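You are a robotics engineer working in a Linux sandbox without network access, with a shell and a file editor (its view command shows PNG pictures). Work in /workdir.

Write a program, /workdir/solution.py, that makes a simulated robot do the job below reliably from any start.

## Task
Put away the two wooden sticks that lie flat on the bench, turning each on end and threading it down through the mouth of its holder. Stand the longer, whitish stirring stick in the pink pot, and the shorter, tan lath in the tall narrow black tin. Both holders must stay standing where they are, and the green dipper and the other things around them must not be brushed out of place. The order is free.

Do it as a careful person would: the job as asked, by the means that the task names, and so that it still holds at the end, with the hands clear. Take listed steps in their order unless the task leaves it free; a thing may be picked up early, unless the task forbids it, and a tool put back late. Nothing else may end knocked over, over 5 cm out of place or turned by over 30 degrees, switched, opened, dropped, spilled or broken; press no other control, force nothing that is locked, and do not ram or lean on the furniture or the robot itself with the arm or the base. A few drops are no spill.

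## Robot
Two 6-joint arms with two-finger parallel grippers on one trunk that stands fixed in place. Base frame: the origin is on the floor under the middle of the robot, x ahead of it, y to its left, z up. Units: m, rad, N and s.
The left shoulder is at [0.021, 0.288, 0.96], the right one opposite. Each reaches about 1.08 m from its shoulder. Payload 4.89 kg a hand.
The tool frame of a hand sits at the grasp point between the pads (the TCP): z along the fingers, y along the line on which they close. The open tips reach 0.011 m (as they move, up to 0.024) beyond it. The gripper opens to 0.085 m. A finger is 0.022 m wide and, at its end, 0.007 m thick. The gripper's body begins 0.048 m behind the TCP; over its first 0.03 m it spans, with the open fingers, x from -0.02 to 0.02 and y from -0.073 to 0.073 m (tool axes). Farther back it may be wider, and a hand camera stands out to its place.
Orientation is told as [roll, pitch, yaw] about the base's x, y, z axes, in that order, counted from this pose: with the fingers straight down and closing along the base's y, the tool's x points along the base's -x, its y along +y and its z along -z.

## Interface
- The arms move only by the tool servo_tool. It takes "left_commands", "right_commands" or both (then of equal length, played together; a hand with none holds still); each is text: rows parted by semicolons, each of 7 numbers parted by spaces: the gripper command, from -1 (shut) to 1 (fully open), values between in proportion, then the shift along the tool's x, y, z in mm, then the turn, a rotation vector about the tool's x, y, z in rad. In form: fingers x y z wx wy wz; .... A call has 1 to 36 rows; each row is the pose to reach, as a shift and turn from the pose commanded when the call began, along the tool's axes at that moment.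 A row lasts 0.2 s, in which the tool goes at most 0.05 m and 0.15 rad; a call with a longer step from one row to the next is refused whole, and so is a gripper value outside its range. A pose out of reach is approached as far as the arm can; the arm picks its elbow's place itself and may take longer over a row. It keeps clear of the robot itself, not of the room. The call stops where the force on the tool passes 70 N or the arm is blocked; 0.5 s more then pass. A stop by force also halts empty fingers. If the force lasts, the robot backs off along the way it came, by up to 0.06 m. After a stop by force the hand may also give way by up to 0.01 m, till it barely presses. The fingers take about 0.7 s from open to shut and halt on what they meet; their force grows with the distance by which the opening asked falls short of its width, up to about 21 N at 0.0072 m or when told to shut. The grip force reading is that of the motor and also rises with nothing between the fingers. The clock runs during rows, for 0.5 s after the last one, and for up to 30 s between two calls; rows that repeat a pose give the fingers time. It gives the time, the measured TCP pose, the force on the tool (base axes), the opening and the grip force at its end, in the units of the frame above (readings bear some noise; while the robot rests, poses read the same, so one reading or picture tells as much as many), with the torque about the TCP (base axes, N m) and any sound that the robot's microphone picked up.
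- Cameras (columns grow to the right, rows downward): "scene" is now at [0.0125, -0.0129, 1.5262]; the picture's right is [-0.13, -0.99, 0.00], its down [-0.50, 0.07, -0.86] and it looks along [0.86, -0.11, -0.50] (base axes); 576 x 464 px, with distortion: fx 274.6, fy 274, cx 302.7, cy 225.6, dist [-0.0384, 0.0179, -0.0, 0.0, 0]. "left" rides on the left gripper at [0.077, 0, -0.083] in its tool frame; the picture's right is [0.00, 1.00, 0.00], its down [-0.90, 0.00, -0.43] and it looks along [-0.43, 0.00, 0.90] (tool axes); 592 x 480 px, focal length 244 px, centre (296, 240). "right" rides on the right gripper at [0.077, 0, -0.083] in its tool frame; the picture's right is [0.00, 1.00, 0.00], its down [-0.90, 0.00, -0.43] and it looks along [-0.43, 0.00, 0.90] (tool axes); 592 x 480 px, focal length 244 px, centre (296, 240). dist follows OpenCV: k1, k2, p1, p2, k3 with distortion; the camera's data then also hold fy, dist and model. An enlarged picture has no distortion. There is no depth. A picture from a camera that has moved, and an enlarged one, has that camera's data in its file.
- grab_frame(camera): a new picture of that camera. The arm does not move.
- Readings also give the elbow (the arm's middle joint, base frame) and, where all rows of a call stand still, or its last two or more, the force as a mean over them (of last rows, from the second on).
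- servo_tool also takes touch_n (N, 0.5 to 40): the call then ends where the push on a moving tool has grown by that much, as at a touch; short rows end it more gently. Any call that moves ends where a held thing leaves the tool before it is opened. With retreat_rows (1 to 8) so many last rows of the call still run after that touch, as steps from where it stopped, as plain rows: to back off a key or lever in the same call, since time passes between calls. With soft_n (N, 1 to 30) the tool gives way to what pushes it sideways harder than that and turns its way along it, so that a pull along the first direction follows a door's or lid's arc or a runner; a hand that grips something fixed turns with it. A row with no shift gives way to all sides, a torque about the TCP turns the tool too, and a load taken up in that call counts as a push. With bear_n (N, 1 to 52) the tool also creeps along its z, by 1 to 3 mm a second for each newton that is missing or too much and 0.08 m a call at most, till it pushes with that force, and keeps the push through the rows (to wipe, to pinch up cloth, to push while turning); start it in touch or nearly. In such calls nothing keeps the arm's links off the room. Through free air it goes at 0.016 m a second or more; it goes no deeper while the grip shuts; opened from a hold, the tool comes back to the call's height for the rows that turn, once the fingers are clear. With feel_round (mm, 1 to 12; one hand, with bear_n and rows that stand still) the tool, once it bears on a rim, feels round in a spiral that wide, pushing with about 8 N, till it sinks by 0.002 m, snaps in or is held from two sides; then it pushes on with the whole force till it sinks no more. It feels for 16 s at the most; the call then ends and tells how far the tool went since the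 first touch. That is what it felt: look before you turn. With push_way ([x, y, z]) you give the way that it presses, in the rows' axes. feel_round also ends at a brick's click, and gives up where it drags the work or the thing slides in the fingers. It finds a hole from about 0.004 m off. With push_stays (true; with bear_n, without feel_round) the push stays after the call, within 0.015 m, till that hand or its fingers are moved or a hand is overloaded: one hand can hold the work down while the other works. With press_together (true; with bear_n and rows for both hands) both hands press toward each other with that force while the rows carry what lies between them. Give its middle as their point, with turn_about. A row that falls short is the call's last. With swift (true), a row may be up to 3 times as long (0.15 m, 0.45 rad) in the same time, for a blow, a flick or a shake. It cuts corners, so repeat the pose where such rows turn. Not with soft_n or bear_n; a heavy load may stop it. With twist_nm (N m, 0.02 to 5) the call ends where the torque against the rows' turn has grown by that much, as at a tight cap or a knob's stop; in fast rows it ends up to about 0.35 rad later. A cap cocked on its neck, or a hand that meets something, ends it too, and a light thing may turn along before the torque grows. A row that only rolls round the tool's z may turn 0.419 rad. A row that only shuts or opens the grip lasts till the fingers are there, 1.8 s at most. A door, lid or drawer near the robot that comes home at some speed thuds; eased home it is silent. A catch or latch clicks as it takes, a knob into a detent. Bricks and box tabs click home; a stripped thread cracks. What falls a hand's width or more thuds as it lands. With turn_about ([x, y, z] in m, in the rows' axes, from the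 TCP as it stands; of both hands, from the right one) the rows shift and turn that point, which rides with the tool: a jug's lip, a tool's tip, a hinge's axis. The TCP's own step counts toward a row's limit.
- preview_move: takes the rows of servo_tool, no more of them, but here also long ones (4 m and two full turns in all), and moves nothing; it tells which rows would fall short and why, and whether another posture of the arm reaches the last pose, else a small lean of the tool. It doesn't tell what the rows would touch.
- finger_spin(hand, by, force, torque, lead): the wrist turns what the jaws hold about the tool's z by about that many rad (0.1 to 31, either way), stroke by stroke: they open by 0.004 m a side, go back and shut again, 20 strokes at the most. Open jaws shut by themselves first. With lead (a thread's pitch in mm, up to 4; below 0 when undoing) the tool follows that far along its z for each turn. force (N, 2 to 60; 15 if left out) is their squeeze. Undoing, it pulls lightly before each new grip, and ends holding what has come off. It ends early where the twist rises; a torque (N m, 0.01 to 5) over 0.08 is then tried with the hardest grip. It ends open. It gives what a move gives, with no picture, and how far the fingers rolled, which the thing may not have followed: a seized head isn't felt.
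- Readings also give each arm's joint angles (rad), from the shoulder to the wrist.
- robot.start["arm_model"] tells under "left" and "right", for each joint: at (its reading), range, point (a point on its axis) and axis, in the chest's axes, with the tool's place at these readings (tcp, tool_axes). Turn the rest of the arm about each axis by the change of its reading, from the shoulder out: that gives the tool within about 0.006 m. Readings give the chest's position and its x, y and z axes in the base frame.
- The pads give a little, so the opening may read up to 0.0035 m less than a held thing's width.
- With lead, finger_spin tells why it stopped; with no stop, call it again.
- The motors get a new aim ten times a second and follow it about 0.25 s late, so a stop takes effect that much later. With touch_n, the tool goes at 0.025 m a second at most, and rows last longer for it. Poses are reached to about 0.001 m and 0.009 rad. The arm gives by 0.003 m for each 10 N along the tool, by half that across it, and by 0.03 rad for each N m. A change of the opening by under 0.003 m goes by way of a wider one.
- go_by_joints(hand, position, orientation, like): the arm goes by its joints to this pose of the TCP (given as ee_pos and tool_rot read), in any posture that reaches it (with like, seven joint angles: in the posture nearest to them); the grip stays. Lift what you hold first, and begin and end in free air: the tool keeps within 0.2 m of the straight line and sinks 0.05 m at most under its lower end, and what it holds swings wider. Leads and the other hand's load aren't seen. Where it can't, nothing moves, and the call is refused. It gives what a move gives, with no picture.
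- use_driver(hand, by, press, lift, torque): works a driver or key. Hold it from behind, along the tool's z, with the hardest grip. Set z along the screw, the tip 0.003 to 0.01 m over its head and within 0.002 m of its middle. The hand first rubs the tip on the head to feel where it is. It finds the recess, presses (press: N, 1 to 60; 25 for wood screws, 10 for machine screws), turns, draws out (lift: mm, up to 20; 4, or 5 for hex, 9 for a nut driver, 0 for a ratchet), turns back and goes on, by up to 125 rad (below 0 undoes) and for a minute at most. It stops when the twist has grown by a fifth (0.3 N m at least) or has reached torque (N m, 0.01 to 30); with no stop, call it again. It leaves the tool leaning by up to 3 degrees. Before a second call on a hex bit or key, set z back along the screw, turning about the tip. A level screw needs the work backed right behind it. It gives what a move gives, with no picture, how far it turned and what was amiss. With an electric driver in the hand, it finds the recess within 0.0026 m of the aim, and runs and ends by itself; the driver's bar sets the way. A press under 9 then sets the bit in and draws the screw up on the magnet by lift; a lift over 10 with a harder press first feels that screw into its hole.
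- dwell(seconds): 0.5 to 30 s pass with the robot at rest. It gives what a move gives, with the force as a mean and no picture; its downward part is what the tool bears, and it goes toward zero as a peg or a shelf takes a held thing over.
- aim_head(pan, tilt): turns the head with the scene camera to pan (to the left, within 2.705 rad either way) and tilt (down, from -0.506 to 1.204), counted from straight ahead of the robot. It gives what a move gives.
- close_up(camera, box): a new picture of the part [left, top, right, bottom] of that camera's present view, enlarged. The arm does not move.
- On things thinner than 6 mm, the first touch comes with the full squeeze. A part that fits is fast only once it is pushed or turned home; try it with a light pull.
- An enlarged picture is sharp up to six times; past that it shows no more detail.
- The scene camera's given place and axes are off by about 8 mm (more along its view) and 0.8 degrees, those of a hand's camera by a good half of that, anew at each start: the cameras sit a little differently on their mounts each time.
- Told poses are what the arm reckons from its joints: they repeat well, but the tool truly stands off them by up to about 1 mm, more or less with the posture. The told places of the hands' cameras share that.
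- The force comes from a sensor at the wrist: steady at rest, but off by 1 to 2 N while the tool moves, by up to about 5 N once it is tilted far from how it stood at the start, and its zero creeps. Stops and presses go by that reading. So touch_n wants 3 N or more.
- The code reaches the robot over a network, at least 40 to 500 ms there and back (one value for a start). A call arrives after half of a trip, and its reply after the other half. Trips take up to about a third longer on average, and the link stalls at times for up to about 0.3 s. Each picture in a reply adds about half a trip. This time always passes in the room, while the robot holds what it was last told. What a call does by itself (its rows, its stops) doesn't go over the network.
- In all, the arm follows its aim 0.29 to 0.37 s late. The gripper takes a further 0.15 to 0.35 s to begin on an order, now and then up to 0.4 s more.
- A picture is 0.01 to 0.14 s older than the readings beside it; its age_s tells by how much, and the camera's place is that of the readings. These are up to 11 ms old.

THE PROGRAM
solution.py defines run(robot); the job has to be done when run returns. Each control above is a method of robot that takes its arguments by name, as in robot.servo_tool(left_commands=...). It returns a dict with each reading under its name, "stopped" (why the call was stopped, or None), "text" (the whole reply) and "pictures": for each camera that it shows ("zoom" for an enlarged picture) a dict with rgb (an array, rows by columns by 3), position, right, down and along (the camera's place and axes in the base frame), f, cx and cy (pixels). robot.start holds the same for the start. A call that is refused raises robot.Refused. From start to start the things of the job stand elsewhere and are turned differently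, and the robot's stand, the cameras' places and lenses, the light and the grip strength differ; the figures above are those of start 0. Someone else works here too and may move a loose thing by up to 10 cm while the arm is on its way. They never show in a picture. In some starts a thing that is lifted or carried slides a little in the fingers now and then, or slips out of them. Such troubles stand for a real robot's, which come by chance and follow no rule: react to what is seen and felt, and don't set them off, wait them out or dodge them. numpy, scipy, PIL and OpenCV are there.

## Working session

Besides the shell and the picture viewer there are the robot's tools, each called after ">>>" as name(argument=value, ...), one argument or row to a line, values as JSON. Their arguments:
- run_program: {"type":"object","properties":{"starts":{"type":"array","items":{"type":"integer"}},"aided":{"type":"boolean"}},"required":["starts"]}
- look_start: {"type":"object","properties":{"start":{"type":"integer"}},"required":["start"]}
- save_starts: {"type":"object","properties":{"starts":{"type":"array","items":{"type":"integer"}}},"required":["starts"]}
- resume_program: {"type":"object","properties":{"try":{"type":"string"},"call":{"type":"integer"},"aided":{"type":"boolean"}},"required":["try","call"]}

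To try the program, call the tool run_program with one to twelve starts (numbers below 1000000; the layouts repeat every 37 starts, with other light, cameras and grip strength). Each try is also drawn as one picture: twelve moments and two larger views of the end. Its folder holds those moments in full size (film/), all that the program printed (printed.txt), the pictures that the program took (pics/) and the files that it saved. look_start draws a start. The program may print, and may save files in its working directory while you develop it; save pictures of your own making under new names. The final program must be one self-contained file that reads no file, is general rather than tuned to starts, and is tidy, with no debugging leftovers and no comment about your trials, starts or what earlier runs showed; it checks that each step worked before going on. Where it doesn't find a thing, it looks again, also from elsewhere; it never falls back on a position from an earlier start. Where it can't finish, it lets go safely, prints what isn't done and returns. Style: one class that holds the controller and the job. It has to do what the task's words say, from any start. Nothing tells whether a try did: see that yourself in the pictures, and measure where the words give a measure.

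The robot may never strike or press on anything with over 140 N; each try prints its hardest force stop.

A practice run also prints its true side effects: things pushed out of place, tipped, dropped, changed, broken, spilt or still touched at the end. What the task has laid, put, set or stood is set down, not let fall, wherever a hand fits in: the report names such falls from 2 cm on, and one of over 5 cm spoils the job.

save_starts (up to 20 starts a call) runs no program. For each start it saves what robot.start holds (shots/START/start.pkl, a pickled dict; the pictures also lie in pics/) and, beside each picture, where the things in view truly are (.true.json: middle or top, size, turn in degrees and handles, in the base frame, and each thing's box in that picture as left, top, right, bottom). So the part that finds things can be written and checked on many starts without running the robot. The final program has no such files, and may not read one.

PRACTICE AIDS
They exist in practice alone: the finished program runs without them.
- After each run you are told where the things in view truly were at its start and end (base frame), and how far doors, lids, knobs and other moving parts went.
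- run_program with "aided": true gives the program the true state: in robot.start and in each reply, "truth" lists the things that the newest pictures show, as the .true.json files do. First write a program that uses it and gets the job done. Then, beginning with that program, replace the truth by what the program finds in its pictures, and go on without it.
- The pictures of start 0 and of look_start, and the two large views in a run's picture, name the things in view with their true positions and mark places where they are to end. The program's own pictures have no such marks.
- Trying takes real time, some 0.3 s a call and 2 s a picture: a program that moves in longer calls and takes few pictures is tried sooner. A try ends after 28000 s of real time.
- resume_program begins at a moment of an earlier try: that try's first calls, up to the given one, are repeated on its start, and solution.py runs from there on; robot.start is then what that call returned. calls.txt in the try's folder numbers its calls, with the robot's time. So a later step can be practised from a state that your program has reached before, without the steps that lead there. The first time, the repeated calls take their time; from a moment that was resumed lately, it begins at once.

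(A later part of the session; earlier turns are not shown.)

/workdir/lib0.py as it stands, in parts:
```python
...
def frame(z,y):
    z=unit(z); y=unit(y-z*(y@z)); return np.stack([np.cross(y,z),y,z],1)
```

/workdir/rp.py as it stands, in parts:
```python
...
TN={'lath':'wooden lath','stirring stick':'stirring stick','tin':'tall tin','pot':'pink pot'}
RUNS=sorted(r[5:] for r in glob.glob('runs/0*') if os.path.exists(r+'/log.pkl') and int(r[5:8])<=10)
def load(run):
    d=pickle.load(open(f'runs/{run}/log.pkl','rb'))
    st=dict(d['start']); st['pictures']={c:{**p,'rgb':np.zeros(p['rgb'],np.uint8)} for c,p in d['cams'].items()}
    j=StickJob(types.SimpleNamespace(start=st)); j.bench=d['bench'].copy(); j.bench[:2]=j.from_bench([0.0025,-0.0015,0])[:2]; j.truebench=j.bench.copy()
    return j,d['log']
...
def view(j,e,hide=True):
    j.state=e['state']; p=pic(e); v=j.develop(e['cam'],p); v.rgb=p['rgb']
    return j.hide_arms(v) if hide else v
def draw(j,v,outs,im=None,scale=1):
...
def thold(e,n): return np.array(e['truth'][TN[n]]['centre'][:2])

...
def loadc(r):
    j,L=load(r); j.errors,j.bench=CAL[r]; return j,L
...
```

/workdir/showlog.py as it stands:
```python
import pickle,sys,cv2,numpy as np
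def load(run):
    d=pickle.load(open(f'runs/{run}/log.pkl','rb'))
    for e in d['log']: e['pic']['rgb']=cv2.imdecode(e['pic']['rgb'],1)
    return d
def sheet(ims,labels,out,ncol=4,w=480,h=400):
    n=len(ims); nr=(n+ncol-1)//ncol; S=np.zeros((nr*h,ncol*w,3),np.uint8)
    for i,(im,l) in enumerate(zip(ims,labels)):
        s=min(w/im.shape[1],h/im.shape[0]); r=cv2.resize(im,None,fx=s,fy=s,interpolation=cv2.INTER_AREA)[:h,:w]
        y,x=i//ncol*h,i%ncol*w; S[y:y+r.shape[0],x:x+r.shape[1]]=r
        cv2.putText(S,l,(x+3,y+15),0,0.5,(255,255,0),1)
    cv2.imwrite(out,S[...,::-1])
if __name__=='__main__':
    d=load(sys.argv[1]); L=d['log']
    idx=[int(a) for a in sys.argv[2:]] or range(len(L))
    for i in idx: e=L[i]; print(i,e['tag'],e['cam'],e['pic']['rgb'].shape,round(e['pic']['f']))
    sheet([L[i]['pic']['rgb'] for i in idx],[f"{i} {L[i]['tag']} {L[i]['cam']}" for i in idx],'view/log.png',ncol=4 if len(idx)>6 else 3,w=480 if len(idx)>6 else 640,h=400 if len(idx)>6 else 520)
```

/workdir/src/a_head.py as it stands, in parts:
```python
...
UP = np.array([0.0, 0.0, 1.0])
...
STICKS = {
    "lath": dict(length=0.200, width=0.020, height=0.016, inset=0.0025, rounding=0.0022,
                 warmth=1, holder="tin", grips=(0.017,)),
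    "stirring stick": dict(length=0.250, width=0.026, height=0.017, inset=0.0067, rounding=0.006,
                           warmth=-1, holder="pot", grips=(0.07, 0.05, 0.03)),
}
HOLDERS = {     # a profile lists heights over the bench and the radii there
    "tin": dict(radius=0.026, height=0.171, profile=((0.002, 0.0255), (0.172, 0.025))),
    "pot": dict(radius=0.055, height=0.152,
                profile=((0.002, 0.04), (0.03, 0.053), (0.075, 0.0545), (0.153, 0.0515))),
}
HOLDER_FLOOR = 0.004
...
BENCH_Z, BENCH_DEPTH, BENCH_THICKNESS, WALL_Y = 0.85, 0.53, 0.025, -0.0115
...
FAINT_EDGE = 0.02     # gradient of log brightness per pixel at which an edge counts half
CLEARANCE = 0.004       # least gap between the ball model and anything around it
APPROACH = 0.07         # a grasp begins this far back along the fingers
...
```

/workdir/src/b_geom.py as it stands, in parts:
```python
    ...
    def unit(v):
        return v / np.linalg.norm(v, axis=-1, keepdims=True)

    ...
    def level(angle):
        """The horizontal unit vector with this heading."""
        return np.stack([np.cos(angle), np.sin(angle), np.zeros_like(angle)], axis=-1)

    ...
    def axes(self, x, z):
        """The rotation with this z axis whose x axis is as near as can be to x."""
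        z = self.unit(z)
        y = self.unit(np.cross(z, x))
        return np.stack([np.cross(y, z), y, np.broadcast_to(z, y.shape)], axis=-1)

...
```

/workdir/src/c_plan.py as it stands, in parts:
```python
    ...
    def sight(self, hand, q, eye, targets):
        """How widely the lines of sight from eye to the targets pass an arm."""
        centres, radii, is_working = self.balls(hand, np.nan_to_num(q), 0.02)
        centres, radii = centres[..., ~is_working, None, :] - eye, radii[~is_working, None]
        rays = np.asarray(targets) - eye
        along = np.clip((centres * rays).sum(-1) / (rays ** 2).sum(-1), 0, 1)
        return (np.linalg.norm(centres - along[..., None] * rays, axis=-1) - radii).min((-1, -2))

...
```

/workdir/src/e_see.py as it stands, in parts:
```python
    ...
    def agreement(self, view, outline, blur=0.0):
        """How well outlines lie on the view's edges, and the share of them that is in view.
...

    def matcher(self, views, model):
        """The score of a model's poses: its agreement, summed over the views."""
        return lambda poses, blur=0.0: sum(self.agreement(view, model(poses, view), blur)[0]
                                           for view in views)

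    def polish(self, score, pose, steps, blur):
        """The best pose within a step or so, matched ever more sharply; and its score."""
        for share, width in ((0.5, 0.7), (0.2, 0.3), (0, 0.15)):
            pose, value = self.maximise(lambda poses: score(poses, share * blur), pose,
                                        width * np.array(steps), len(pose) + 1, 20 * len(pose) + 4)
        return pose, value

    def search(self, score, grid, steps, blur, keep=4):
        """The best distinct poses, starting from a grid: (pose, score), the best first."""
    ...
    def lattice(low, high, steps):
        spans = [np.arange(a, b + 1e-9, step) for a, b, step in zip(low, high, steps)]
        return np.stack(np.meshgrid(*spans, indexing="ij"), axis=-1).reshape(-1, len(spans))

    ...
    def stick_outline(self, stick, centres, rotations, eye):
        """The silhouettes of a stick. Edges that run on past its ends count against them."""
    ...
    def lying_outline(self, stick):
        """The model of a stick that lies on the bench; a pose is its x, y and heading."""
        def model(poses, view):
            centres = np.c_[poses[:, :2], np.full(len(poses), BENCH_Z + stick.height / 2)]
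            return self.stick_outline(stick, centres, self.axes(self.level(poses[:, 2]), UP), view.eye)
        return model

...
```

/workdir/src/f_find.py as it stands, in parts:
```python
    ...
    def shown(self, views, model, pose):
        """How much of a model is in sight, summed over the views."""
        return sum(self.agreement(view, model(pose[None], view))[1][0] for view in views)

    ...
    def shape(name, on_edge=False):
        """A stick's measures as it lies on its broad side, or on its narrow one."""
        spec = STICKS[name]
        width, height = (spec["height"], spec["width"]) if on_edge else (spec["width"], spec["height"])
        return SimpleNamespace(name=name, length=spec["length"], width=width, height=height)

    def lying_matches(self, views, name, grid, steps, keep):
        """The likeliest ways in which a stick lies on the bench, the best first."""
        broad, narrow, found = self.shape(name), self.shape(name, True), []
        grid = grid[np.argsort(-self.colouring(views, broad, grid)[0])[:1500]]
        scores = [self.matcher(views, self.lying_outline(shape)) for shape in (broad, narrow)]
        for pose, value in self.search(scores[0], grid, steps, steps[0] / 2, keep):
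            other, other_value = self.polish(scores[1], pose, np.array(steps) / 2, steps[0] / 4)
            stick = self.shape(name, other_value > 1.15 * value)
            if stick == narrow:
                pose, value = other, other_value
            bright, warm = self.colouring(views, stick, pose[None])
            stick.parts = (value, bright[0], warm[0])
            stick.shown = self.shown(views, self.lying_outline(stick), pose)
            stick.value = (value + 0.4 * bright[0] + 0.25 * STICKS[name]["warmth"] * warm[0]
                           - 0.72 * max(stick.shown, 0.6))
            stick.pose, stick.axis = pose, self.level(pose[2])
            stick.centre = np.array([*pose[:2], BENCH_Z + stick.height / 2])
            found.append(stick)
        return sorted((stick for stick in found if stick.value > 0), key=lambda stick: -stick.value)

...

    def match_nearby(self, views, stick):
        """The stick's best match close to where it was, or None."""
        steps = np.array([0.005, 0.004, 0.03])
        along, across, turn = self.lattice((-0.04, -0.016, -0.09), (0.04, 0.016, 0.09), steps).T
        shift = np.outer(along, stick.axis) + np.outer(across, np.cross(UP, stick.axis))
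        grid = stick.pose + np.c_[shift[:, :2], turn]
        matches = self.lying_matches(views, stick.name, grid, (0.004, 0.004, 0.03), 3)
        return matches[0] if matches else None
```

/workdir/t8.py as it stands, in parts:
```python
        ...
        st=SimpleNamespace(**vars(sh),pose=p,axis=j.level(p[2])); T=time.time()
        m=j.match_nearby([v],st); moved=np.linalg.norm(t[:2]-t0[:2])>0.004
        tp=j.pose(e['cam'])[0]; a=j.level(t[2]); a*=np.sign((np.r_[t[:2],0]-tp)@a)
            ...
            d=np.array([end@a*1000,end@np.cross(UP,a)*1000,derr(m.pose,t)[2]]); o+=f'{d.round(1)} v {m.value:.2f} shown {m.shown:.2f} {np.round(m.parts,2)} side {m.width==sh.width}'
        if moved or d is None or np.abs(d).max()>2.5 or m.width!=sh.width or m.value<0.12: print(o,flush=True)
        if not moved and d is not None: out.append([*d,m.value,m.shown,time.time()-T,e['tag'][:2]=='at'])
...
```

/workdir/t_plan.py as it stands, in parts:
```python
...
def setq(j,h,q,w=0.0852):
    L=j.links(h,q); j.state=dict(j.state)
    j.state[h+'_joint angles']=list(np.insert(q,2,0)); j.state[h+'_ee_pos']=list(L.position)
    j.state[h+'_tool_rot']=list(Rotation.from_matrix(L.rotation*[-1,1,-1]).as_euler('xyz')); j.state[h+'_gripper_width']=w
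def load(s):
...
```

View /workdir/view/a.png

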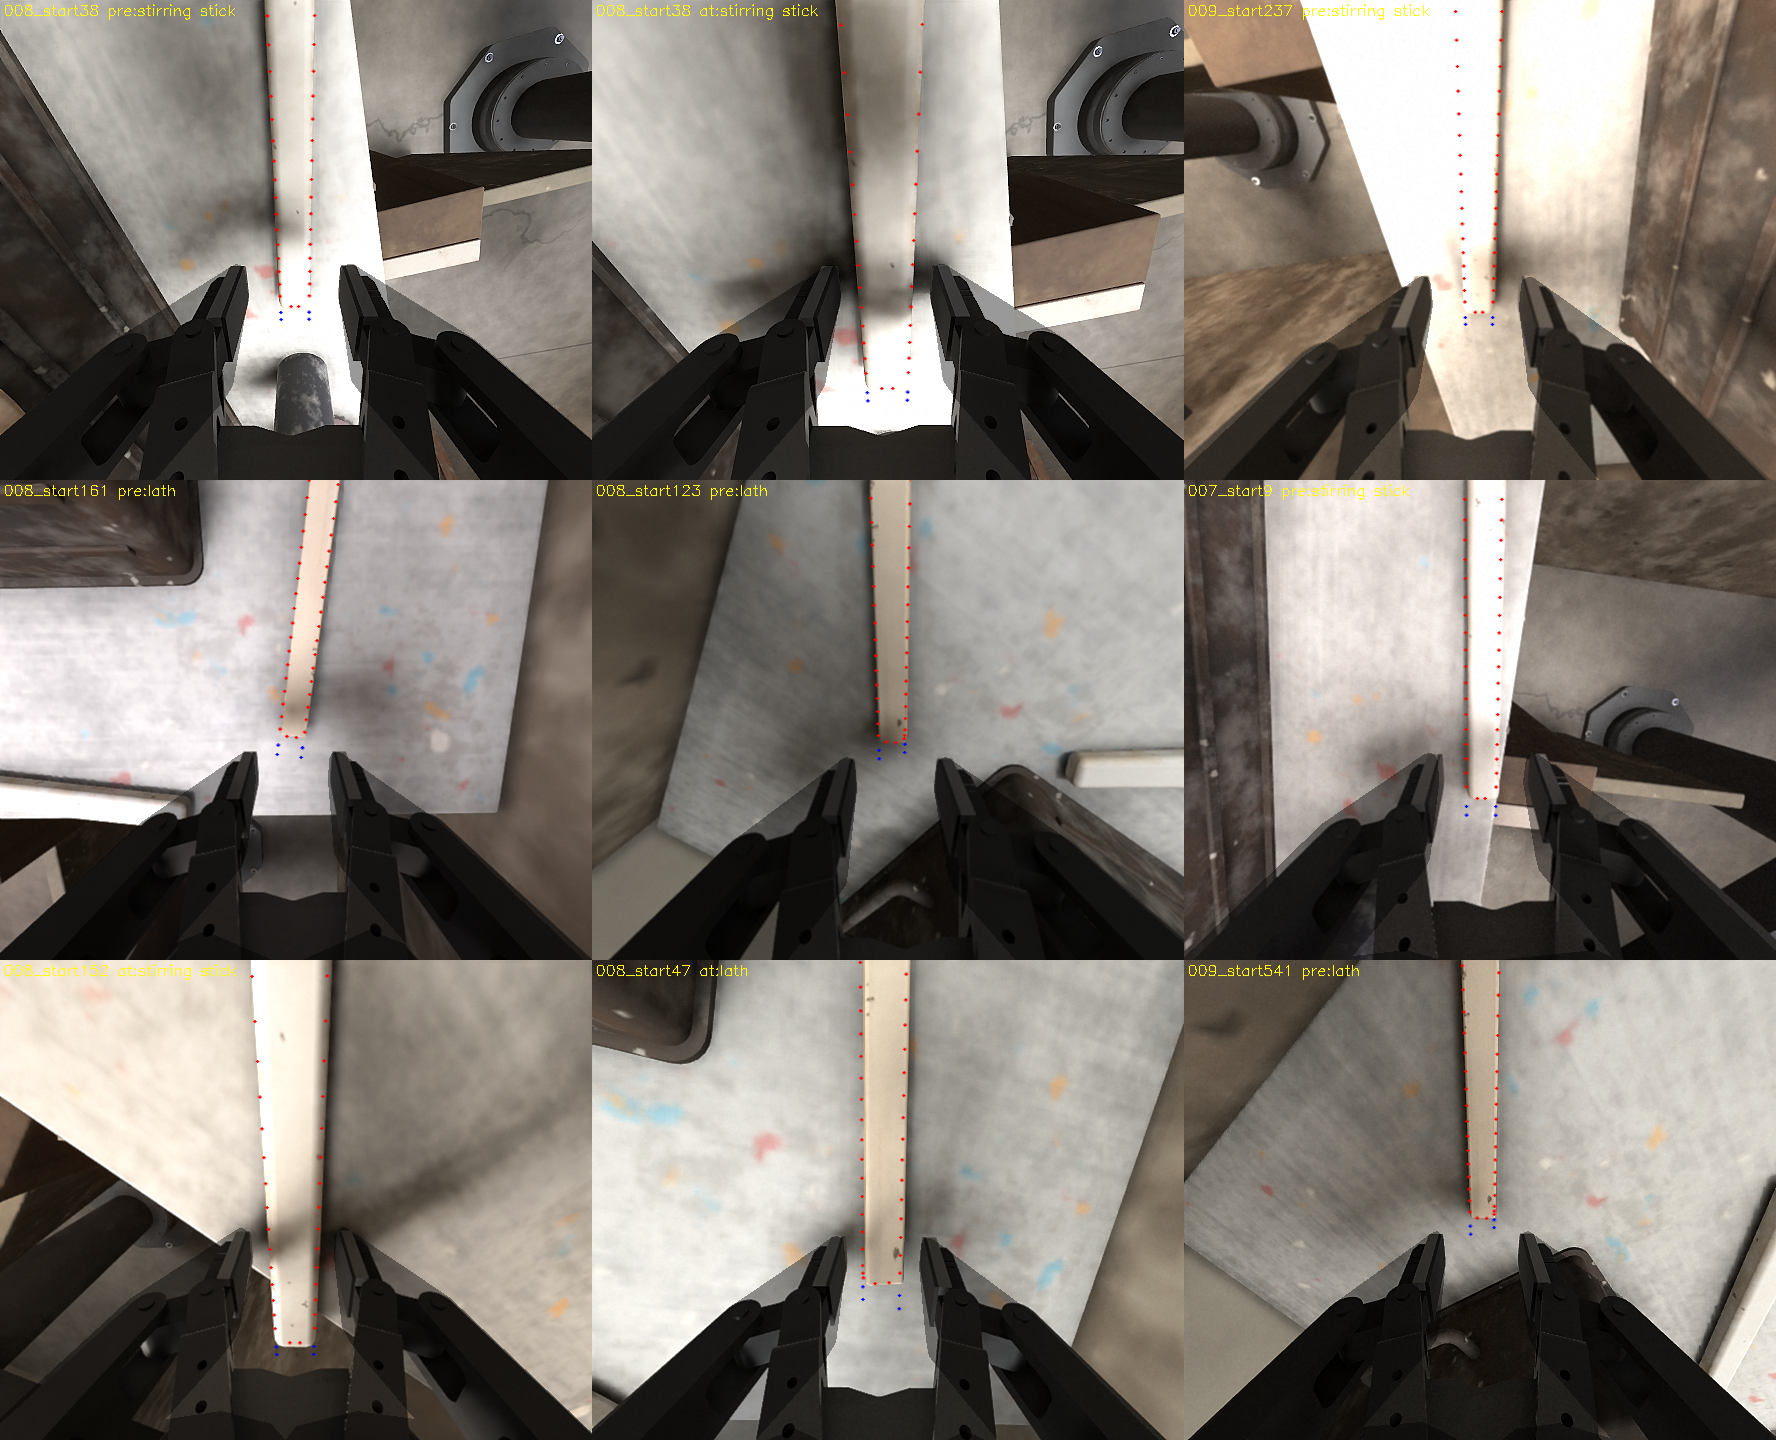

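```bash
cd /workdir && python3 - <<'EOF'
s=open('/workdir/src/f_find.py').read()
s=s[:s.index('\n    def match_nearby')]
s+='''
    def held_outline(self, load):
        """The model of the stick in a hand.

        A pose is where the stick passes the pads (tool z and y), how much of it lies before
        them, its pitch and its yaw.
        """
        position, rotation = self.pose(load.hand)

        def model(poses, view):
            top, axis = self.held_line(poses)
            frames = rotation @ self.axes(axis, np.cross(axis, [0.0, 1.0, 0.0]))
            centres = position + (top + axis * load.length / 2) @ rotation.T
            return self.stick_outline(load, centres, frames, view.eye)
        return model

    def held_line(self, poses):
        """The upper end and the axis of a held stick, in the tool frame."""
        z, y, grip, pitch, yaw = np.moveaxis(poses, -1, 0)
        axis = self.unit(np.stack([np.cos(pitch), yaw, np.sin(pitch)], axis=-1))
        return np.stack([0 * y, y, z], axis=-1) - grip[..., None] * axis, axis

    def match_held(self, views, load):
        """How the stick lies in the fingers, and how well that fits."""
        model, spread = self.held_outline(load), np.array([0.006, 0.0007, 0.02, 0.3, 0.006])
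        match = self.matcher(views, model)

        def score(poses, blur):
            return match(poses, blur) - 0.01 * (((poses - load.pose) / spread) ** 2).sum(1)

        steps = (0.003, 0.001, 0.008, 0.025, 0.006)
        grid = load.pose + self.lattice((-0.006, 0, -0.016, -0.25, 0), (0.012, 0, 0.104, 0.7, 0), steps)
        pose, value = self.search(score, grid, steps, 0.003, 4)[0]
        return pose, value, self.shown(views, model, pose)
'''
open('/workdir/src/f_find.py','w').write(s)
EOF
cat > t9.py <<'EOF'
from rp import *
out=[]; ims=[]; lab=[]
for r in RUNS[int(sys.argv[1])::2]:
    j,L=loadc(r)
    for i,e in enumerate(L):
        if not(e['tag'].startswith('hover') and e['cam']=='scene'): continue
        n=e['tag'].split(':')[1]; E=L[i-1:i+2]; ld=SimpleNamespace(**e['load']); h=ld.hand
        w=e['state'][h+'_gripper_width']
        if w<0.01: continue
        V=[view(j,x) for x in E]
        for hn in HOLDERS:
            j.holders[hn]=thold(e,hn)
        t=E[-1]['truth'][TN[n]]; p,R=j.pose(h)
        pitch=np.arctan2(ld.axis[2],ld.axis[0]); g=-ld.top[0]/ld.axis[0]
        ld.pose=np.array([ld.top[2]+g*ld.axis[2],0,g,pitch,0]); T=time.time()
        o=f'{r[4:]:9s} {i:2d} {n[:4]} tilt {t["tilt"]:2d}'; row=[]
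        for sub in ([0,1,2],[0],[1,2]):
            pose,val,sh=j.match_held([V[k] for k in sub],ld); top,ax=j.held_line(pose)
            d=(top+ax*ld.length/2-R.T@(t['centre']-p))*1000; tilt=np.degrees(np.arccos(-(R@ax)[2]))
            o+=f' | {d.round(1)} {tilt-t["tilt"]:4.1f} v{val:.2f}/{sh:.1f}'; row+=[*d,tilt-t['tilt'],val/sh]
            if len(sub)==3:
                o+=' '+str(np.array([j.agreement(v,j.held_outline(ld)(pose[None],v)) for v in V])[...,0].T.ravel().round(1))+f' z{(pose[0]-ld.pose[0])*1000:.0f} g{(pose[2]-ld.pose[2])*1000:.0f}'
                ims+=[draw(j,v,[j.held_outline(ld)(pose[None],v)]) for v in V]; lab+=[f'{r} {i}']*3
        print(o.replace('  ',' ').replace('  ',' '),flush=True); out.append(row)
out=np.array(out); print(out.mean(0).round(2),out.std(0).round(2),time.time()-T)
pickle.dump((ims,lab),open(f'/tmp/ims{sys.argv[1]}.pkl','wb'))
EOF
export OMP_NUM_THREADS=1 OPENBLAS_NUM_THREADS=1; (python3 t9.py 0 >a.txt & python3 t9.py 1 >b.txt; wait); cat a.txt b.txt
```

```text
start0 11 lath tilt 90 | [-1. -2.1 2.3] -89.7 v1.57/1.9 [0.4 0.4 0.8 0.6 0.4 0.9] z3 g1 | [-24.9 -2.2 0.3] -89.6 v0.44/0.7 | [-0.9 -2.2 2.5] -89.7 v1.18/1.3
start0 22 stir tilt 91 | [-4.5 -0.5 0.1] -90.1 v0.87/1.5 [0.4 0.1 0.4 0.6 0.2 0.7] z3 g7 | [-29.7 -1.5 1.9] -84.3 v0.26/0.6 | [-4.5 -0.1 0.3] -89.7 v0.55/1.0
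start114 16 lath tilt 90 | [-2.5 -0. -1.9] -89.7 v1.26/1.7 [0.3 0.2 0.7 0.5 0.4 0.8] z-3 g1 | [-3.2 -0.8 1.8] -89.6 v0.46/0.5 | [-0.6 -2.8 1.9] -89.5 v0.89/1.3
start114 27 stir tilt 90 | [-2.5 -2. 1.9] -89.4 v1.03/1.6 [0.5 0.2 0.3 0.6 0.3 0.6] z-0 g3 | [-5.3 -1.1 -4.1] -86.8 v0.62/0.6 | [ 1.4 -2.4 2.3] -89.5 v0.72/1.0
start152 18 lath tilt 95 | [-1.3 -0.6 0.6] -88.9 v1.40/1.9 [0.5 0.4 0.6 0.6 0.5 0.8] z0 g1 | [-1.2 -0. -5.4] -92.6 v0.55/0.6 | [-0.4 -0.7 1.4] -89.7 v0.99/1.3
start152 35 stir tilt 96 | [ 1.6 -0.7 -0. ] -89.6 v1.15/1.6 [0.4 0.2 0.6 0.6 0.3 0.7] z1 g-2 | [-4.8 0.2 -7.5] -93.4 v0.60/0.7 | [ 1.4 -0.9 -0. ] -89.5 v0.81/1.0
start190 17 lath tilt 95 | [-1.1 0.9 -2.1] -89.8 v1.86/2.2 [0.5 0.7 0.6 0.6 0.7 0.8] z-2 g-5 | [-2.3 1. 4.6] -86.1 v0.57/0.7 | [-2.4 0.7 -2.8] -89.9 v1.40/1.6
start190 34 stir tilt 93 | [-0.5 -0.1 -2.1] -90.0 v1.35/1.6 [0.5 0.2 0.6 0.6 0.3 0.7] z-3 g-2 | [-16.3 -0.5 -4.4] -90.5 v0.58/0.7 | [-0.4 0.3 -2.3] -90.0 v0.86/1.0
start266 16 lath tilt 90 | [-1.6 0.8 2.7] -88.9 v1.60/2.4 [0.7 0.5 0.4 0.7 0.8 0.9] z1 g1 | [-2. 0.9 3.7] -87.4 v0.71/0.8 | [-2.1 2.4 0.7] -89.5 v1.16/1.6
start266 27 stir tilt 91 | [-8.1 1.2 0.8] -90.4 v0.92/1.6 [0.5 0. 0.3 0.7 0.2 0.7] z3 g8 | [-7.4 0.3 -4.6] -88.2 v0.66/0.7 | [4.1 0.7 2.7] -89.9 v0.60/1.0
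start38 16 lath tilt 93 | [-0.5 0.3 -0.9] -90.1 v1.86/2.1 [0.4 0.8 0.6 0.5 0.9 0.8] z0 g-2 | [-3. -0.8 5.4] -87.7 v0.44/0.6 | [-1.1 0.5 -0.9] -90.0 v1.51/1.7
start38 39 stir tilt 90 | [-0.6 1. -1.9] -89.6 v1.44/1.8 [0.5 0.5 0.5 0.6 0.5 0.7] z-1 g1 | [-7.2 1. -3.3] -86.9 v0.61/0.7 | [-3. 1.3 -2.4] -89.9 v1.02/1.2
start76 16 lath tilt 90 | [-1.2 0.9 -1. ] -89.1 v1.52/2.4 [0.6 0.3 0.6 0.6 0.9 0.9] z-1 g0 | [-1.1 1.1 0.4] -87.5 v0.65/0.6 | [-0.8 -1.6 -0.6] -89.2 v1.32/1.8
start76 27 stir tilt 90 | [-1.5 -0.8 -0.7] -89.6 v1.16/1.7 [0.6 0.4 0.2 0.6 0.5 0.6] z-2 g1 | [-13.1 -0.3 -3.1] -85.9 v0.56/0.7 | [ 0.3 -0.1 3.1] -89.3 v0.85/1.1
start199 17 lath tilt 91 | [-1.2 -0.5 1.5] -90.8 v1.27/1.8 [0.3 0.3 0.6 0.5 0.4 0.8] z3 g-4 | [-10.5 -0.2 -0.9] -86.6 v0.53/0.6 | [-0.8 -0.9 1.9] -90.6 v0.98/1.2
start199 28 stir tilt 93 | [-9.1 -1.2 1.4] -90.9 v1.14/1.8 [0.6 0.4 0.2 0.7 0.5 0.6] z2 g8 | [-8.4 -0.7 -2.8] -92.4 v0.59/0.7 | [ 3.4 -0.9 2.7] -90.6 v0.78/1.1
start275 42 lath tilt 93 | [-0.8 -0.9 -0.9] -89.4 v1.70/2.3 [0.3 0.9 0.5 0.6 0.9 0.8] z-2 g-1 | [-5.6 -0.2 3.9] -89.6 v0.57/0.6 | [-0.2 -1.8 -0.7] -89.7 v1.57/1.7
start351 17 lath tilt 90 | [-0.4 0.8 -0.5] -89.2 v1.11/1.8 [0.3 0.1 0.7 0.5 0.4 0.9] z-1 g-1 | [ 3.5 -0. -4.6] -89.3 v0.45/0.5 | [-0.7 1.6 -1. ] -89.5 v0.96/1.2
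start351 28 stir tilt 90 | [-3.9 0.7 1.4] -89.0 v0.96/1.8 [0.4 0.3 0.3 0.6 0.5 0.6] z1 g4 | [-7.1 -1.2 1.9] -89.0 v0.56/0.7 | [-4.7 1.5 -0.3] -89.5 v0.68/1.1
start427 17 lath tilt 90 | [-2. -0.2 -1.5] -89.2 v1.74/2.3 [0.3 0.6 0.9 0.6 0.8 0.9] z-0 g1 | [-4.3 0.7 6.4] -85.6 v0.42/0.6 | [-2.2 -1. -1.7] -89.5 v1.60/1.7
start427 28 stir tilt 90 | [-0.1 -0.2 -2.2] -88.9 v1.37/2.2 [0.3 0.5 0.6 0.6 0.8 0.8] z-2 g-0 | [-8.3 3.2 18.6] -78.4 v0.38/0.7 | [ 0.4 -0.9 -1.9] -89.1 v1.14/1.6
start503 12 lath tilt 90 | [-1.1 -0.3 1.3] -89.8 v1.30/1.7 [0.4 0.3 0.6 0.5 0.4 0.8] z0 g0 | [-1.7 -0.2 1.6] -89.8 v0.47/0.5 | [-1. -0.7 1.2] -89.8 v0.92/1.2
start503 23 stir tilt 91 | [-1.8 0.4 -0.1] -90.1 v1.65/1.9 [0.5 0.6 0.6 0.6 0.6 0.8] z2 g2 | [-0.3 0. -6.4] -89.4 v0.52/0.5 | [ 0.9 0.2 -0. ] -90.1 v1.21/1.4
start579 17 lath tilt 93 | [-1.5 1.1 -0.7] -90.1 v1.45/2.3 [0.6 0.1 0.7 0.6 0.8 0.9] z0 g1 | [-2. 1.1 3.2] -87.3 v0.61/0.7 | [-1.4 -2.4 -1.2] -90.0 v1.28/1.7
start579 40 stir tilt 91 | [-2.6 -0.4 -1.4] -90.2 v1.04/1.7 [0.5 0.2 0.4 0.7 0.3 0.7] z-0 g-0 | [-11. 0.2 -5.4] -87.5 v0.60/0.7 | [-2.2 -1.1 0. ] -90.8 v0.67/1.0
[ -1.98  -0.1   -0.15 -89.7    0.71  -7.09  -0.     0.05 -88.05   0.84  -0.69  -0.46   0.19 -89.79   0.77] [2.28 0.9  1.47 0.55 0.1  7.39 1.06 5.48 2.94 0.14 2.   1.34 1.74 0.42 0.11] 0.6011703014373779
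start9 16 lath tilt 101 | [ 2. 1.4 -1.2] -89.0 v1.13/2.3 [0.6 0.1 0.5 1. 0.8 0.6] z5 g1 | [ 2.5 0.7 -1.6] -88.7 v0.64/1.0 | [8.1 4.2 5.4] -88.6 v0.78/1.4
start9 27 stir tilt 94 | [ 6. 1.1 -6.9] -89.8 v0.91/1.1 [0.7 0.3 0. 0.7 0.4 0. ] z-7 g-7 | [-2.4 0.5 3.3] -86.1 v0.56/0.8 | [-4.6 -0.3 -6.4] -88.4 v0.34/0.4
start123 11 lath tilt 91 | [0.1 0.6 0.4] -90.4 v1.54/1.8 [0.5 0.3 0.8 0.6 0.4 0.8] z2 g-1 | [-0.1 0.4 0.7] -90.0 v0.56/0.6 | [0. 1.1 0.1] -90.5 v1.07/1.2
start123 22 stir tilt 90 | [-3.4 1.5 1. ] -89.5 v1.33/1.9 [0.5 0.5 0.4 0.7 0.5 0.7] z2 g0 | [-16. -0.1 0.3] -88.9 v0.54/0.7 | [-2.8 1.9 0.1] -89.4 v0.91/1.2
start161 16 lath tilt 90 | [0.2 0.6 1.2] -89.5 v1.82/2.3 [0.5 0.5 0.7 0.6 0.8 0.8] z0 g-1 | [0.4 0.9 3. ] -88.6 v0.61/0.7 | [-1.1 -0.2 0.8] -89.7 v1.50/1.7
start161 27 stir tilt 90 | [-3.4 1.5 0.8] -89.8 v1.07/1.6 [0.4 0.3 0.3 0.6 0.4 0.6] z0 g4 | [-13.9 0.6 -4. ] -84.5 v0.60/0.7 | [-1. 1.1 1.3] -89.6 v0.66/1.0
start228 11 lath tilt 90 | [-0.3 0.5 -0.8] -89.4 v2.23/2.3 [0.6 0.7 0.9 0.6 0.8 0.9] z-1 g-1 | [-0.3 0.4 -0.7] -89.3 v0.65/0.6 | [-3. 0.5 -1.5] -89.4 v1.69/1.7
start228 22 stir tilt 90 | [-2.1 0.2 -1.4] -89.3 v1.12/1.6 [0.5 0.3 0.3 0.6 0.4 0.5] z-1 g2 | [-15.5 -0.2 -5.5] -88.2 v0.61/0.7 | [-1.7 0.6 0.4] -88.9 v0.66/1.0
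start304 11 lath tilt 90 | [-1.9 -1.3 -1.2] -89.1 v1.97/2.3 [0.6 0.7 0.8 0.6 0.8 0.9] z0 g2 | [ 3.1 -1.2 1.1] -88.9 v0.56/0.6 | [-1.7 -2.2 -0.9] -89.4 v1.60/1.7
start304 27 stir tilt 90 | [-2.3 -1.3 1.3] -89.2 v1.31/1.8 [0.5 0.5 0.3 0.7 0.5 0.7] z1 g2 | [-2.8 -0.5 -3.4] -87.3 v0.63/0.6 | [-1.9 -0.9 1.9] -89.3 v0.86/1.2
start47 16 lath tilt 90 | [-1.5 0.2 -2.8] -89.5 v1.80/2.4 [0.6 0.7 0.5 0.6 0.8 0.9] z-1 g1 | [-1.3 0.3 1.9] -88.6 v0.75/0.7 | [ 0.3 -1.7 0.5] -89.1 v1.22/1.7
start47 27 stir tilt 92 | [-2.6 -1. 1.4] -89.5 v1.26/1.9 [0.5 0.5 0.3 0.7 0.5 0.7] z2 g-3 | [-13.8 -0. -6.4] -91.3 v0.61/0.7 | [-1.7 -0.5 3.2] -90.1 v0.87/1.2
start85 16 lath tilt 92 | [-1.9 -0.6 -0.1] -89.5 v1.43/1.8 [0.4 0.4 0.7 0.5 0.4 0.8] z0 g-2 | [ 0.3 0. -5.2] -91.0 v0.50/0.5 | [-1.4 -0.8 0.4] -90.0 v1.05/1.2
start85 27 stir tilt 93 | [-2.2 0.2 -2.6] -90.2 v1.27/1.6 [0.4 0.3 0.5 0.6 0.3 0.7] z-2 g2 | [-10.1 -0.2 -4.9] -92.6 v0.55/0.7 | [-1.3 -0.4 -1.1] -90.8 v0.86/1.0
start237 12 lath tilt 90 | [-1.2 0.3 0.8] -89.5 v1.19/1.8 [0.3 0.2 0.7 0.6 0.4 0.9] z-0 g-1 | [-10.4 0.7 -3.1] -88.0 v0.44/0.6 | [-0.9 0.3 1. ] -89.4 v0.87/1.3
start237 23 stir tilt 90 | [-2.4 1.1 -1.4] -89.9 v1.11/1.5 [0.4 0.1 0.6 0.6 0.1 0.7] z-2 g0 | [-13.8 0.5 -3.1] -85.9 v0.50/0.7 | [-0.6 0.4 -1. ] -89.8 v0.77/0.9
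start313 12 lath tilt 93 | [-1.5 -1. -0.5] -90.7 v1.36/1.8 [0.4 0.4 0.6 0.5 0.5 0.8] z-1 g-2 | [ 0.1 -0.2 -3.3] -91.1 v0.48/0.5 | [-1.1 -1.2 -0.2] -91.3 v1.02/1.3
start313 42 stir tilt 90 | [-1.9 0.4 -1.9] -83.9 v1.82/2.2 [0.5 0.8 0.6 0.6 0.8 0.8] z-1 g-1 | [-12. 1.7 19.5] -68.7 v0.38/0.7 | [-2.6 0.2 -2.9] -83.5 v1.49/1.6
start389 12 lath tilt 90 | [-1.3 0.4 -1.2] -89.8 v1.31/1.9 [0.4 0.2 0.7 0.6 0.4 0.9] z-0 g2 | [-2.4 -0.3 -1.6] -89.1 v0.51/0.6 | [ 0.3 -2.1 1.9] -89.5 v1.11/1.4
start465 12 lath tilt 90 | [-0.6 0. -1.3] -89.6 v1.80/2.3 [0.5 0.8 0.6 0.6 0.8 0.9] z0 g2 | [ 1.8 0.9 -1.6] -88.3 v0.62/0.6 | [-0.6 -1. -1.1] -89.8 v1.55/1.7
start465 23 stir tilt 90 | [-2.2 0.1 -2.3] -89.4 v1.61/2.3 [0.3 0.8 0.5 0.6 0.8 0.8] z-1 g2 | [-4.3 2.6 9. ] -83.9 v0.51/0.6 | [-2.9 0.2 -2.7] -89.5 v1.32/1.6
start541 17 lath tilt 92 | [-0.4 1.4 0.1] -90.1 v1.33/1.8 [0.3 0.4 0.7 0.6 0.5 0.8] z1 g-2 | [-2.6 0.2 1.2] -90.8 v0.48/0.6 | [-0. 1.6 0.5] -90.6 v1.06/1.2
start541 28 stir tilt 92 | [-7. -0.2 -7.3] -89.0 v1.02/1.5 [0.4 0.3 0.3 0.6 0.4 0.5] z-8 g4 | [-4.1 -0.5 -6.2] -90.2 v0.53/0.6 | [-6.2 0. -5.3] -90.0 v0.66/0.9
start617 12 lath tilt 98 | [-0.1 0.6 -0.1] -90.2 v2.13/2.6 [0.9 0.6 0.7 1. 0.8 0.8] z-0 g-4 | [ 0.8 -0.1 -3.8] -89.1 v0.96/0.9 | [-1.2 1.2 -1. ] -90.2 v1.36/1.6
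start617 28 stir tilt 92 | [-4.3 -0.3 -1. ] -90.4 v1.07/1.7 [0.5 0.1 0.5 0.7 0.3 0.7] z-1 g-0 | [-13.1 -0.2 1.6] -91.7 v0.58/0.7 | [-1.7 0.8 -0.8] -89.9 v0.67/1.0
[ -1.45   0.26  -1.08 -89.44   0.75  -5.2    0.26  -0.52 -88.04   0.88  -1.26   0.11  -0.3  -89.46   0.8 ] [2.27 0.82 2.15 1.22 0.09 6.34 0.75 5.39 4.46 0.14 2.39 1.35 2.38 1.38 0.1 ] 0.5917646884918213
```

```bash
cd /workdir && python3 - <<'EOF'
s=open('/workdir/src/e_see.py').read()
a=s.index('    def matcher(self'); b=s.index('    def polish(')
s=s[:a]+'''    def matcher(self, views, model, toll=0.0):
        """The score of a model's poses: its agreement, less a toll on what is in sight."""
        def score(poses, blur=0.0):
            results = (self.agreement(view, model(poses, view), blur) for view in views)
            return sum(value - toll * shown for value, shown in results)
        return score

'''+s[b:]
open('/workdir/src/e_see.py','w').write(s)
s=open('/workdir/src/f_find.py').read()
s=s.replace("self.matcher(views, self.lying_outline(shape)) for","self.matcher(views, self.lying_outline(shape), TOLL) for")
s=s.replace("other_value > 1.15 * value","other_value > value + 0.1 * len(views)").replace("- 0.72 * max(stick.shown, 0.6))","- (0.72 - TOLL) * max(stick.shown, 0.6))")
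s=s.replace("match = self.matcher(views, model)\n","match = self.matcher(views, model, TOLL)\n")
s+='''
    def match_standing(self, views, name):
        """How well a stick is seen to stick out of its holder."""
        holder, stub = STICKS[name]["holder"], self.shape(name)
        depth = HOLDERS[holder]["height"] - HOLDER_FLOOR
        play = HOLDERS[holder]["radius"] - stub.height / 2 - 0.003
        floor = np.array([*self.holders[holder], BENCH_Z + HOLDER_FLOOR])
        length, stub.length = stub.length, stub.length - depth

        def model(poses, view):
            spots = poses[:, :4].reshape(-1, 2, 2)
            spots = spots / np.maximum(np.linalg.norm(spots, axis=2, keepdims=True), 1) * play
            foot, mouth = np.pad(spots, ((0, 0), (0, 0), (0, 1))).swapaxes(0, 1)
            axis = self.unit(mouth - foot + depth * UP)
            frames = self.axes(axis, np.cross(axis, self.level(poses[:, 4])))
            points, tangents, weights = self.stick_outline(stub, floor + foot + axis * (length - stub.length / 2), frames, view.eye)
            return points, tangents, np.where(points[..., 2] > floor[2] + depth - 0.01, weights, 0)

        grid = self.rng.uniform((-1, -1, -1, -1, 0), (1, 1, 1, 1, np.pi), (8000, 5))
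        steps = np.array([0.012 / play] * 2 + [0.004 / play] * 2 + [0.4])
        pose, value = self.search(self.matcher(views, model), grid, steps, 0.003, 4)[0]
        return pose, value, self.shown(views, model, pose), model
'''
open('/workdir/src/f_find.py','w').write(s)
s=open('/workdir/src/a_head.py').read()
s=s.replace("CLEARANCE = 0.004 ","TOLL = 0.4\nCLEARANCE = 0.004 ")
open('/workdir/src/a_head.py','w').write(s)
s=open('t8.py').read()
s=s.replace("m=j.match_nearby([v],st);","""al,ac,tu=j.lattice((-0.04,-0.016,-0.09),(0.04,0.016,0.09),(0.005,0.004,0.03)).T; grid=p+np.c_[(np.outer(al,st.axis)+np.outer(ac,np.cross(UP,st.axis)))[:,:2],tu]
        m=(j.lying_matches([v],n,grid,(0.004,0.004,0.03),3)+[None])[0];""").replace("np.abs(d).max()>2.5 or m.width!=sh.width or m.value<0.12","np.abs(d).max()>6")
open('t8.py','w').write(s)
EOF
cat > t10.py <<'EOF'
from rp import *
out={}; ims=[];lab=[]
for r in RUNS[int(sys.argv[1])::2]:
    j,L=loadc(r); S=[e for e in L if e['tag']=='survey']
    for k in sorted({0,len(S)-6,len(S)-3}):
        E=S[k:k+3]; V=[view(j,e) for e in E]; e=E[-1]
        for n in HOLDERS: j.holders[n]=thold(e,n)+j.rng.normal(size=2)*0.001
        for n in STICKS:
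            z=e['truth'][TN[n]]['foot_top_z']; T=time.time()
            pose,val,sh,model=j.match_standing(V,n)
            out.setdefault((n,z[1]>1.0),[]).append(round(val/sh,2))
            if (z[1]>1.0)!=(val/sh>0.6): print(r,k,n,z,val,sh); ims+=[draw(j,v,[model(pose[None],v)]) for v in V]; lab+=[r]*3
for k,a in out.items(): print(k,np.sort(a))
print(time.time()-T)
if ims: sheet(ims[:12],lab,f'view/{"ab"[int(sys.argv[1])]}.png',ncol=3,w=592,h=480)
EOF
export OMP_NUM_THREADS=1 OPENBLAS_NUM_THREADS=1; (python3 t8.py 0 >a.txt & python3 t8.py 1 >b.txt; wait); cat a.txt b.txt;  (python3 t10.py 0 >a.txt & python3 t10.py 1 >b.txt; wait); cat a.txt b.txt;  (python3 t9.py 0 >a.txt & python3 t9.py 1 >b.txt; wait); tail -qn1 a.txt b.txt
```

```text
008_start152 26 at:stirr [-33.8   1.2  -0.3] v 0.08 shown 0.83 [0.25 0.28 0.02] side True
008_start266 8 at:lath  MOVED [69. 52. -6.]  None
008_start38 12 pre:lath [ 7.  -0.5  0.5] v 0.64 shown 0.67 [0.5  0.52 0.58] side True
008_start38 23 pre:stir  None
008_start38 24 at:stirr  None
008_start38 29 pre:stir  None
008_start38 30 at:stirr  None
008_start38 35 pre:stir  None
008_start38 36 at:stirr  None
009_start199 25 at:stirr [-7.4 -2.2  0.2] v 0.19 shown 0.71 [0.3 0.3 0. ] side True
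009_start275 9 at:lath  MOVED [ 90. -33.   1.]  None
009_start351 9 at:lath  MOVED [70. -0.  1.] [86.1  1.5 -0.7] v 0.13 shown 0.58 [0.15 0.07 0.57] side True
009_start351 25 at:stirr [-8.5 -0.6 -0. ] v 0.21 shown 0.75 [0.31 0.35 0.  ] side True
44 [-0.5038 -0.0046  0.0301  0.5612  0.7338  0.0822  0.    ] [1.9907 1.1849 0.3567 0.2031 0.0826 0.0037 0.    ]
35 [-2.5675  0.1819 -0.0296  0.2955  0.667   0.0883  1.    ] [6.1567 1.26   0.3563 0.178  0.0593 0.0042 0.    ]
007_start9 23 pre:stir [-17.4  -2.3   0. ] v 0.43 shown 0.92 [0.36 0.93 0.  ] side True
008_start123 19 at:stirr  None
008_start161 12 pre:lath [11.1 -1.5  0.4] v 0.67 shown 0.77 [0.54 0.4  0.86] side True
008_start161 13 at:lath  [ 8.6 -1.3  0.3] v 0.46 shown 0.67 [0.44 0.22 0.57] side True
008_start161 23 pre:stir [ 6.  -1.5  0.7] v 0.27 shown 0.79 [0.34 0.47 0.  ] side True
008_start228 8 at:lath  [-14.1   0.6   0. ] v 0.27 shown 0.75 [ 0.4  -0.08  0.57] side True
008_start304 24 at:stirr [-20.2  -0.8   0.2] v 0.18 shown 0.73 [0.22 0.47 0.  ] side True
008_start47 13 at:lath  [-17.8  -1.6  -0.1] v 0.37 shown 0.77 [0.38 0.14 0.7 ] side True
008_start85 8 at:lath  MOVED [65. 40. -1.]  None
008_start85 24 at:stirr  None
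009_start237 8 pre:lath [-11.7  -0.1   0.5] v 0.23 shown 0.77 [0.28 0.2  0.47] side True
009_start237 9 at:lath  [16.6 -0.9  1. ] v 0.34 shown 0.56 [0.18 0.53 0.57] side True
009_start237 19 pre:stir  None
009_start237 20 at:stirr  None
009_start313 33 at:stirr [-6.1  1.2 -0.1] v 0.33 shown 0.85 [0.43 0.43 0.  ] side True
009_start313 39 at:stirr [-8.6 -2.7  0. ] v 0.19 shown 0.65 [0.25 0.38 0.01] side False
009_start541 9 at:lath  MOVED [ 23. -70.  -1.]  None
009_start541 25 at:stirr [-20.2  -0.4   0.1] v 0.06 shown 0.79 [0.19 0.31 0.  ] side True
36 [-1.6528 -0.6989  0.1474  0.5044  0.7747  0.0815  0.    ] [4.158  1.0165 0.2696 0.2328 0.0972 0.0033 0.    ]
27 [-3.6887 -0.8238  0.0995  0.2705  0.7019  0.0858  1.    ] [7.5774 0.9325 0.3033 0.2136 0.0753 0.0041 0.    ]
009_start351 6 lath [0.854, 1.054] 1.540490562823313 2.6586538461027183
('lath', False) [0.18 0.19 0.19 0.19 0.2  0.2  0.2  0.2  0.2  0.21 0.22 0.24 0.25 0.26]
('stirring stick', False) [0.31 0.33 0.33 0.33 0.33 0.33 0.34 0.35 0.36 0.37 0.38 0.38 0.39 0.39 0.39 0.39 0.39 0.4  0.4  0.4  0.41 0.43 0.43 0.44 0.44 0.44 0.44]
('lath', True) [0.58 0.61 0.63 0.65 0.69 0.7  0.71 0.72 0.73 0.73 0.73 0.75 0.75 0.76 0.76 0.76 0.76 0.77 0.81 0.82 0.82 0.82 0.84 0.85 0.85]
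('stirring stick', True) [0.65 0.73 0.73 0.75 0.77 0.78 0.78 0.79 0.81 0.82 0.82 0.82]
0.36420583724975586
009_start313 15 stirring stick [0.854, 1.099] 1.106639078307812 1.9999999999615385
('lath', False) [0.17 0.17 0.19 0.19 0.2  0.2  0.2  0.21 0.21 0.21 0.22 0.22 0.25 0.26 0.35]
('stirring stick', False) [0.26 0.26 0.34 0.34 0.34 0.34 0.35 0.36 0.36 0.37 0.37 0.38 0.39 0.4  0.4  0.4  0.41 0.41 0.42 0.42 0.42 0.43 0.43 0.43 0.44 0.44 0.5 ]
('lath', True) [0.71 0.71 0.73 0.74 0.77 0.77 0.78 0.78 0.78 0.79 0.79 0.79 0.8  0.8  0.8  0.81 0.81 0.81 0.81 0.81 0.82 0.82 0.85 0.85]
('stirring stick', True) [0.55 0.67 0.7  0.74 0.76 0.76 0.79 0.81 0.82 0.82 0.84 0.85]
0.34995031356811523
[ -1.11  -0.07  -0.38 -89.65   0.31  -2.27   0.15  -2.49 -88.85   0.53  -0.64  -0.44   0.22 -89.74   0.38] [1.5  0.88 1.36 0.49 0.09 5.43 0.82 3.01 1.89 0.1  1.86 1.36 1.71 0.45 0.1 ] 0.6688182353973389
[ -1.49   0.23  -1.08 -89.49   0.35  -3.18   0.31  -2.08 -88.19   0.53  -1.34   0.21  -0.41 -89.46   0.4 ] [2.16 0.78 1.94 1.17 0.09 5.21 0.77 4.67 3.51 0.12 2.39 1.45 2.31 1.38 0.1 ] 0.6601758003234863
```

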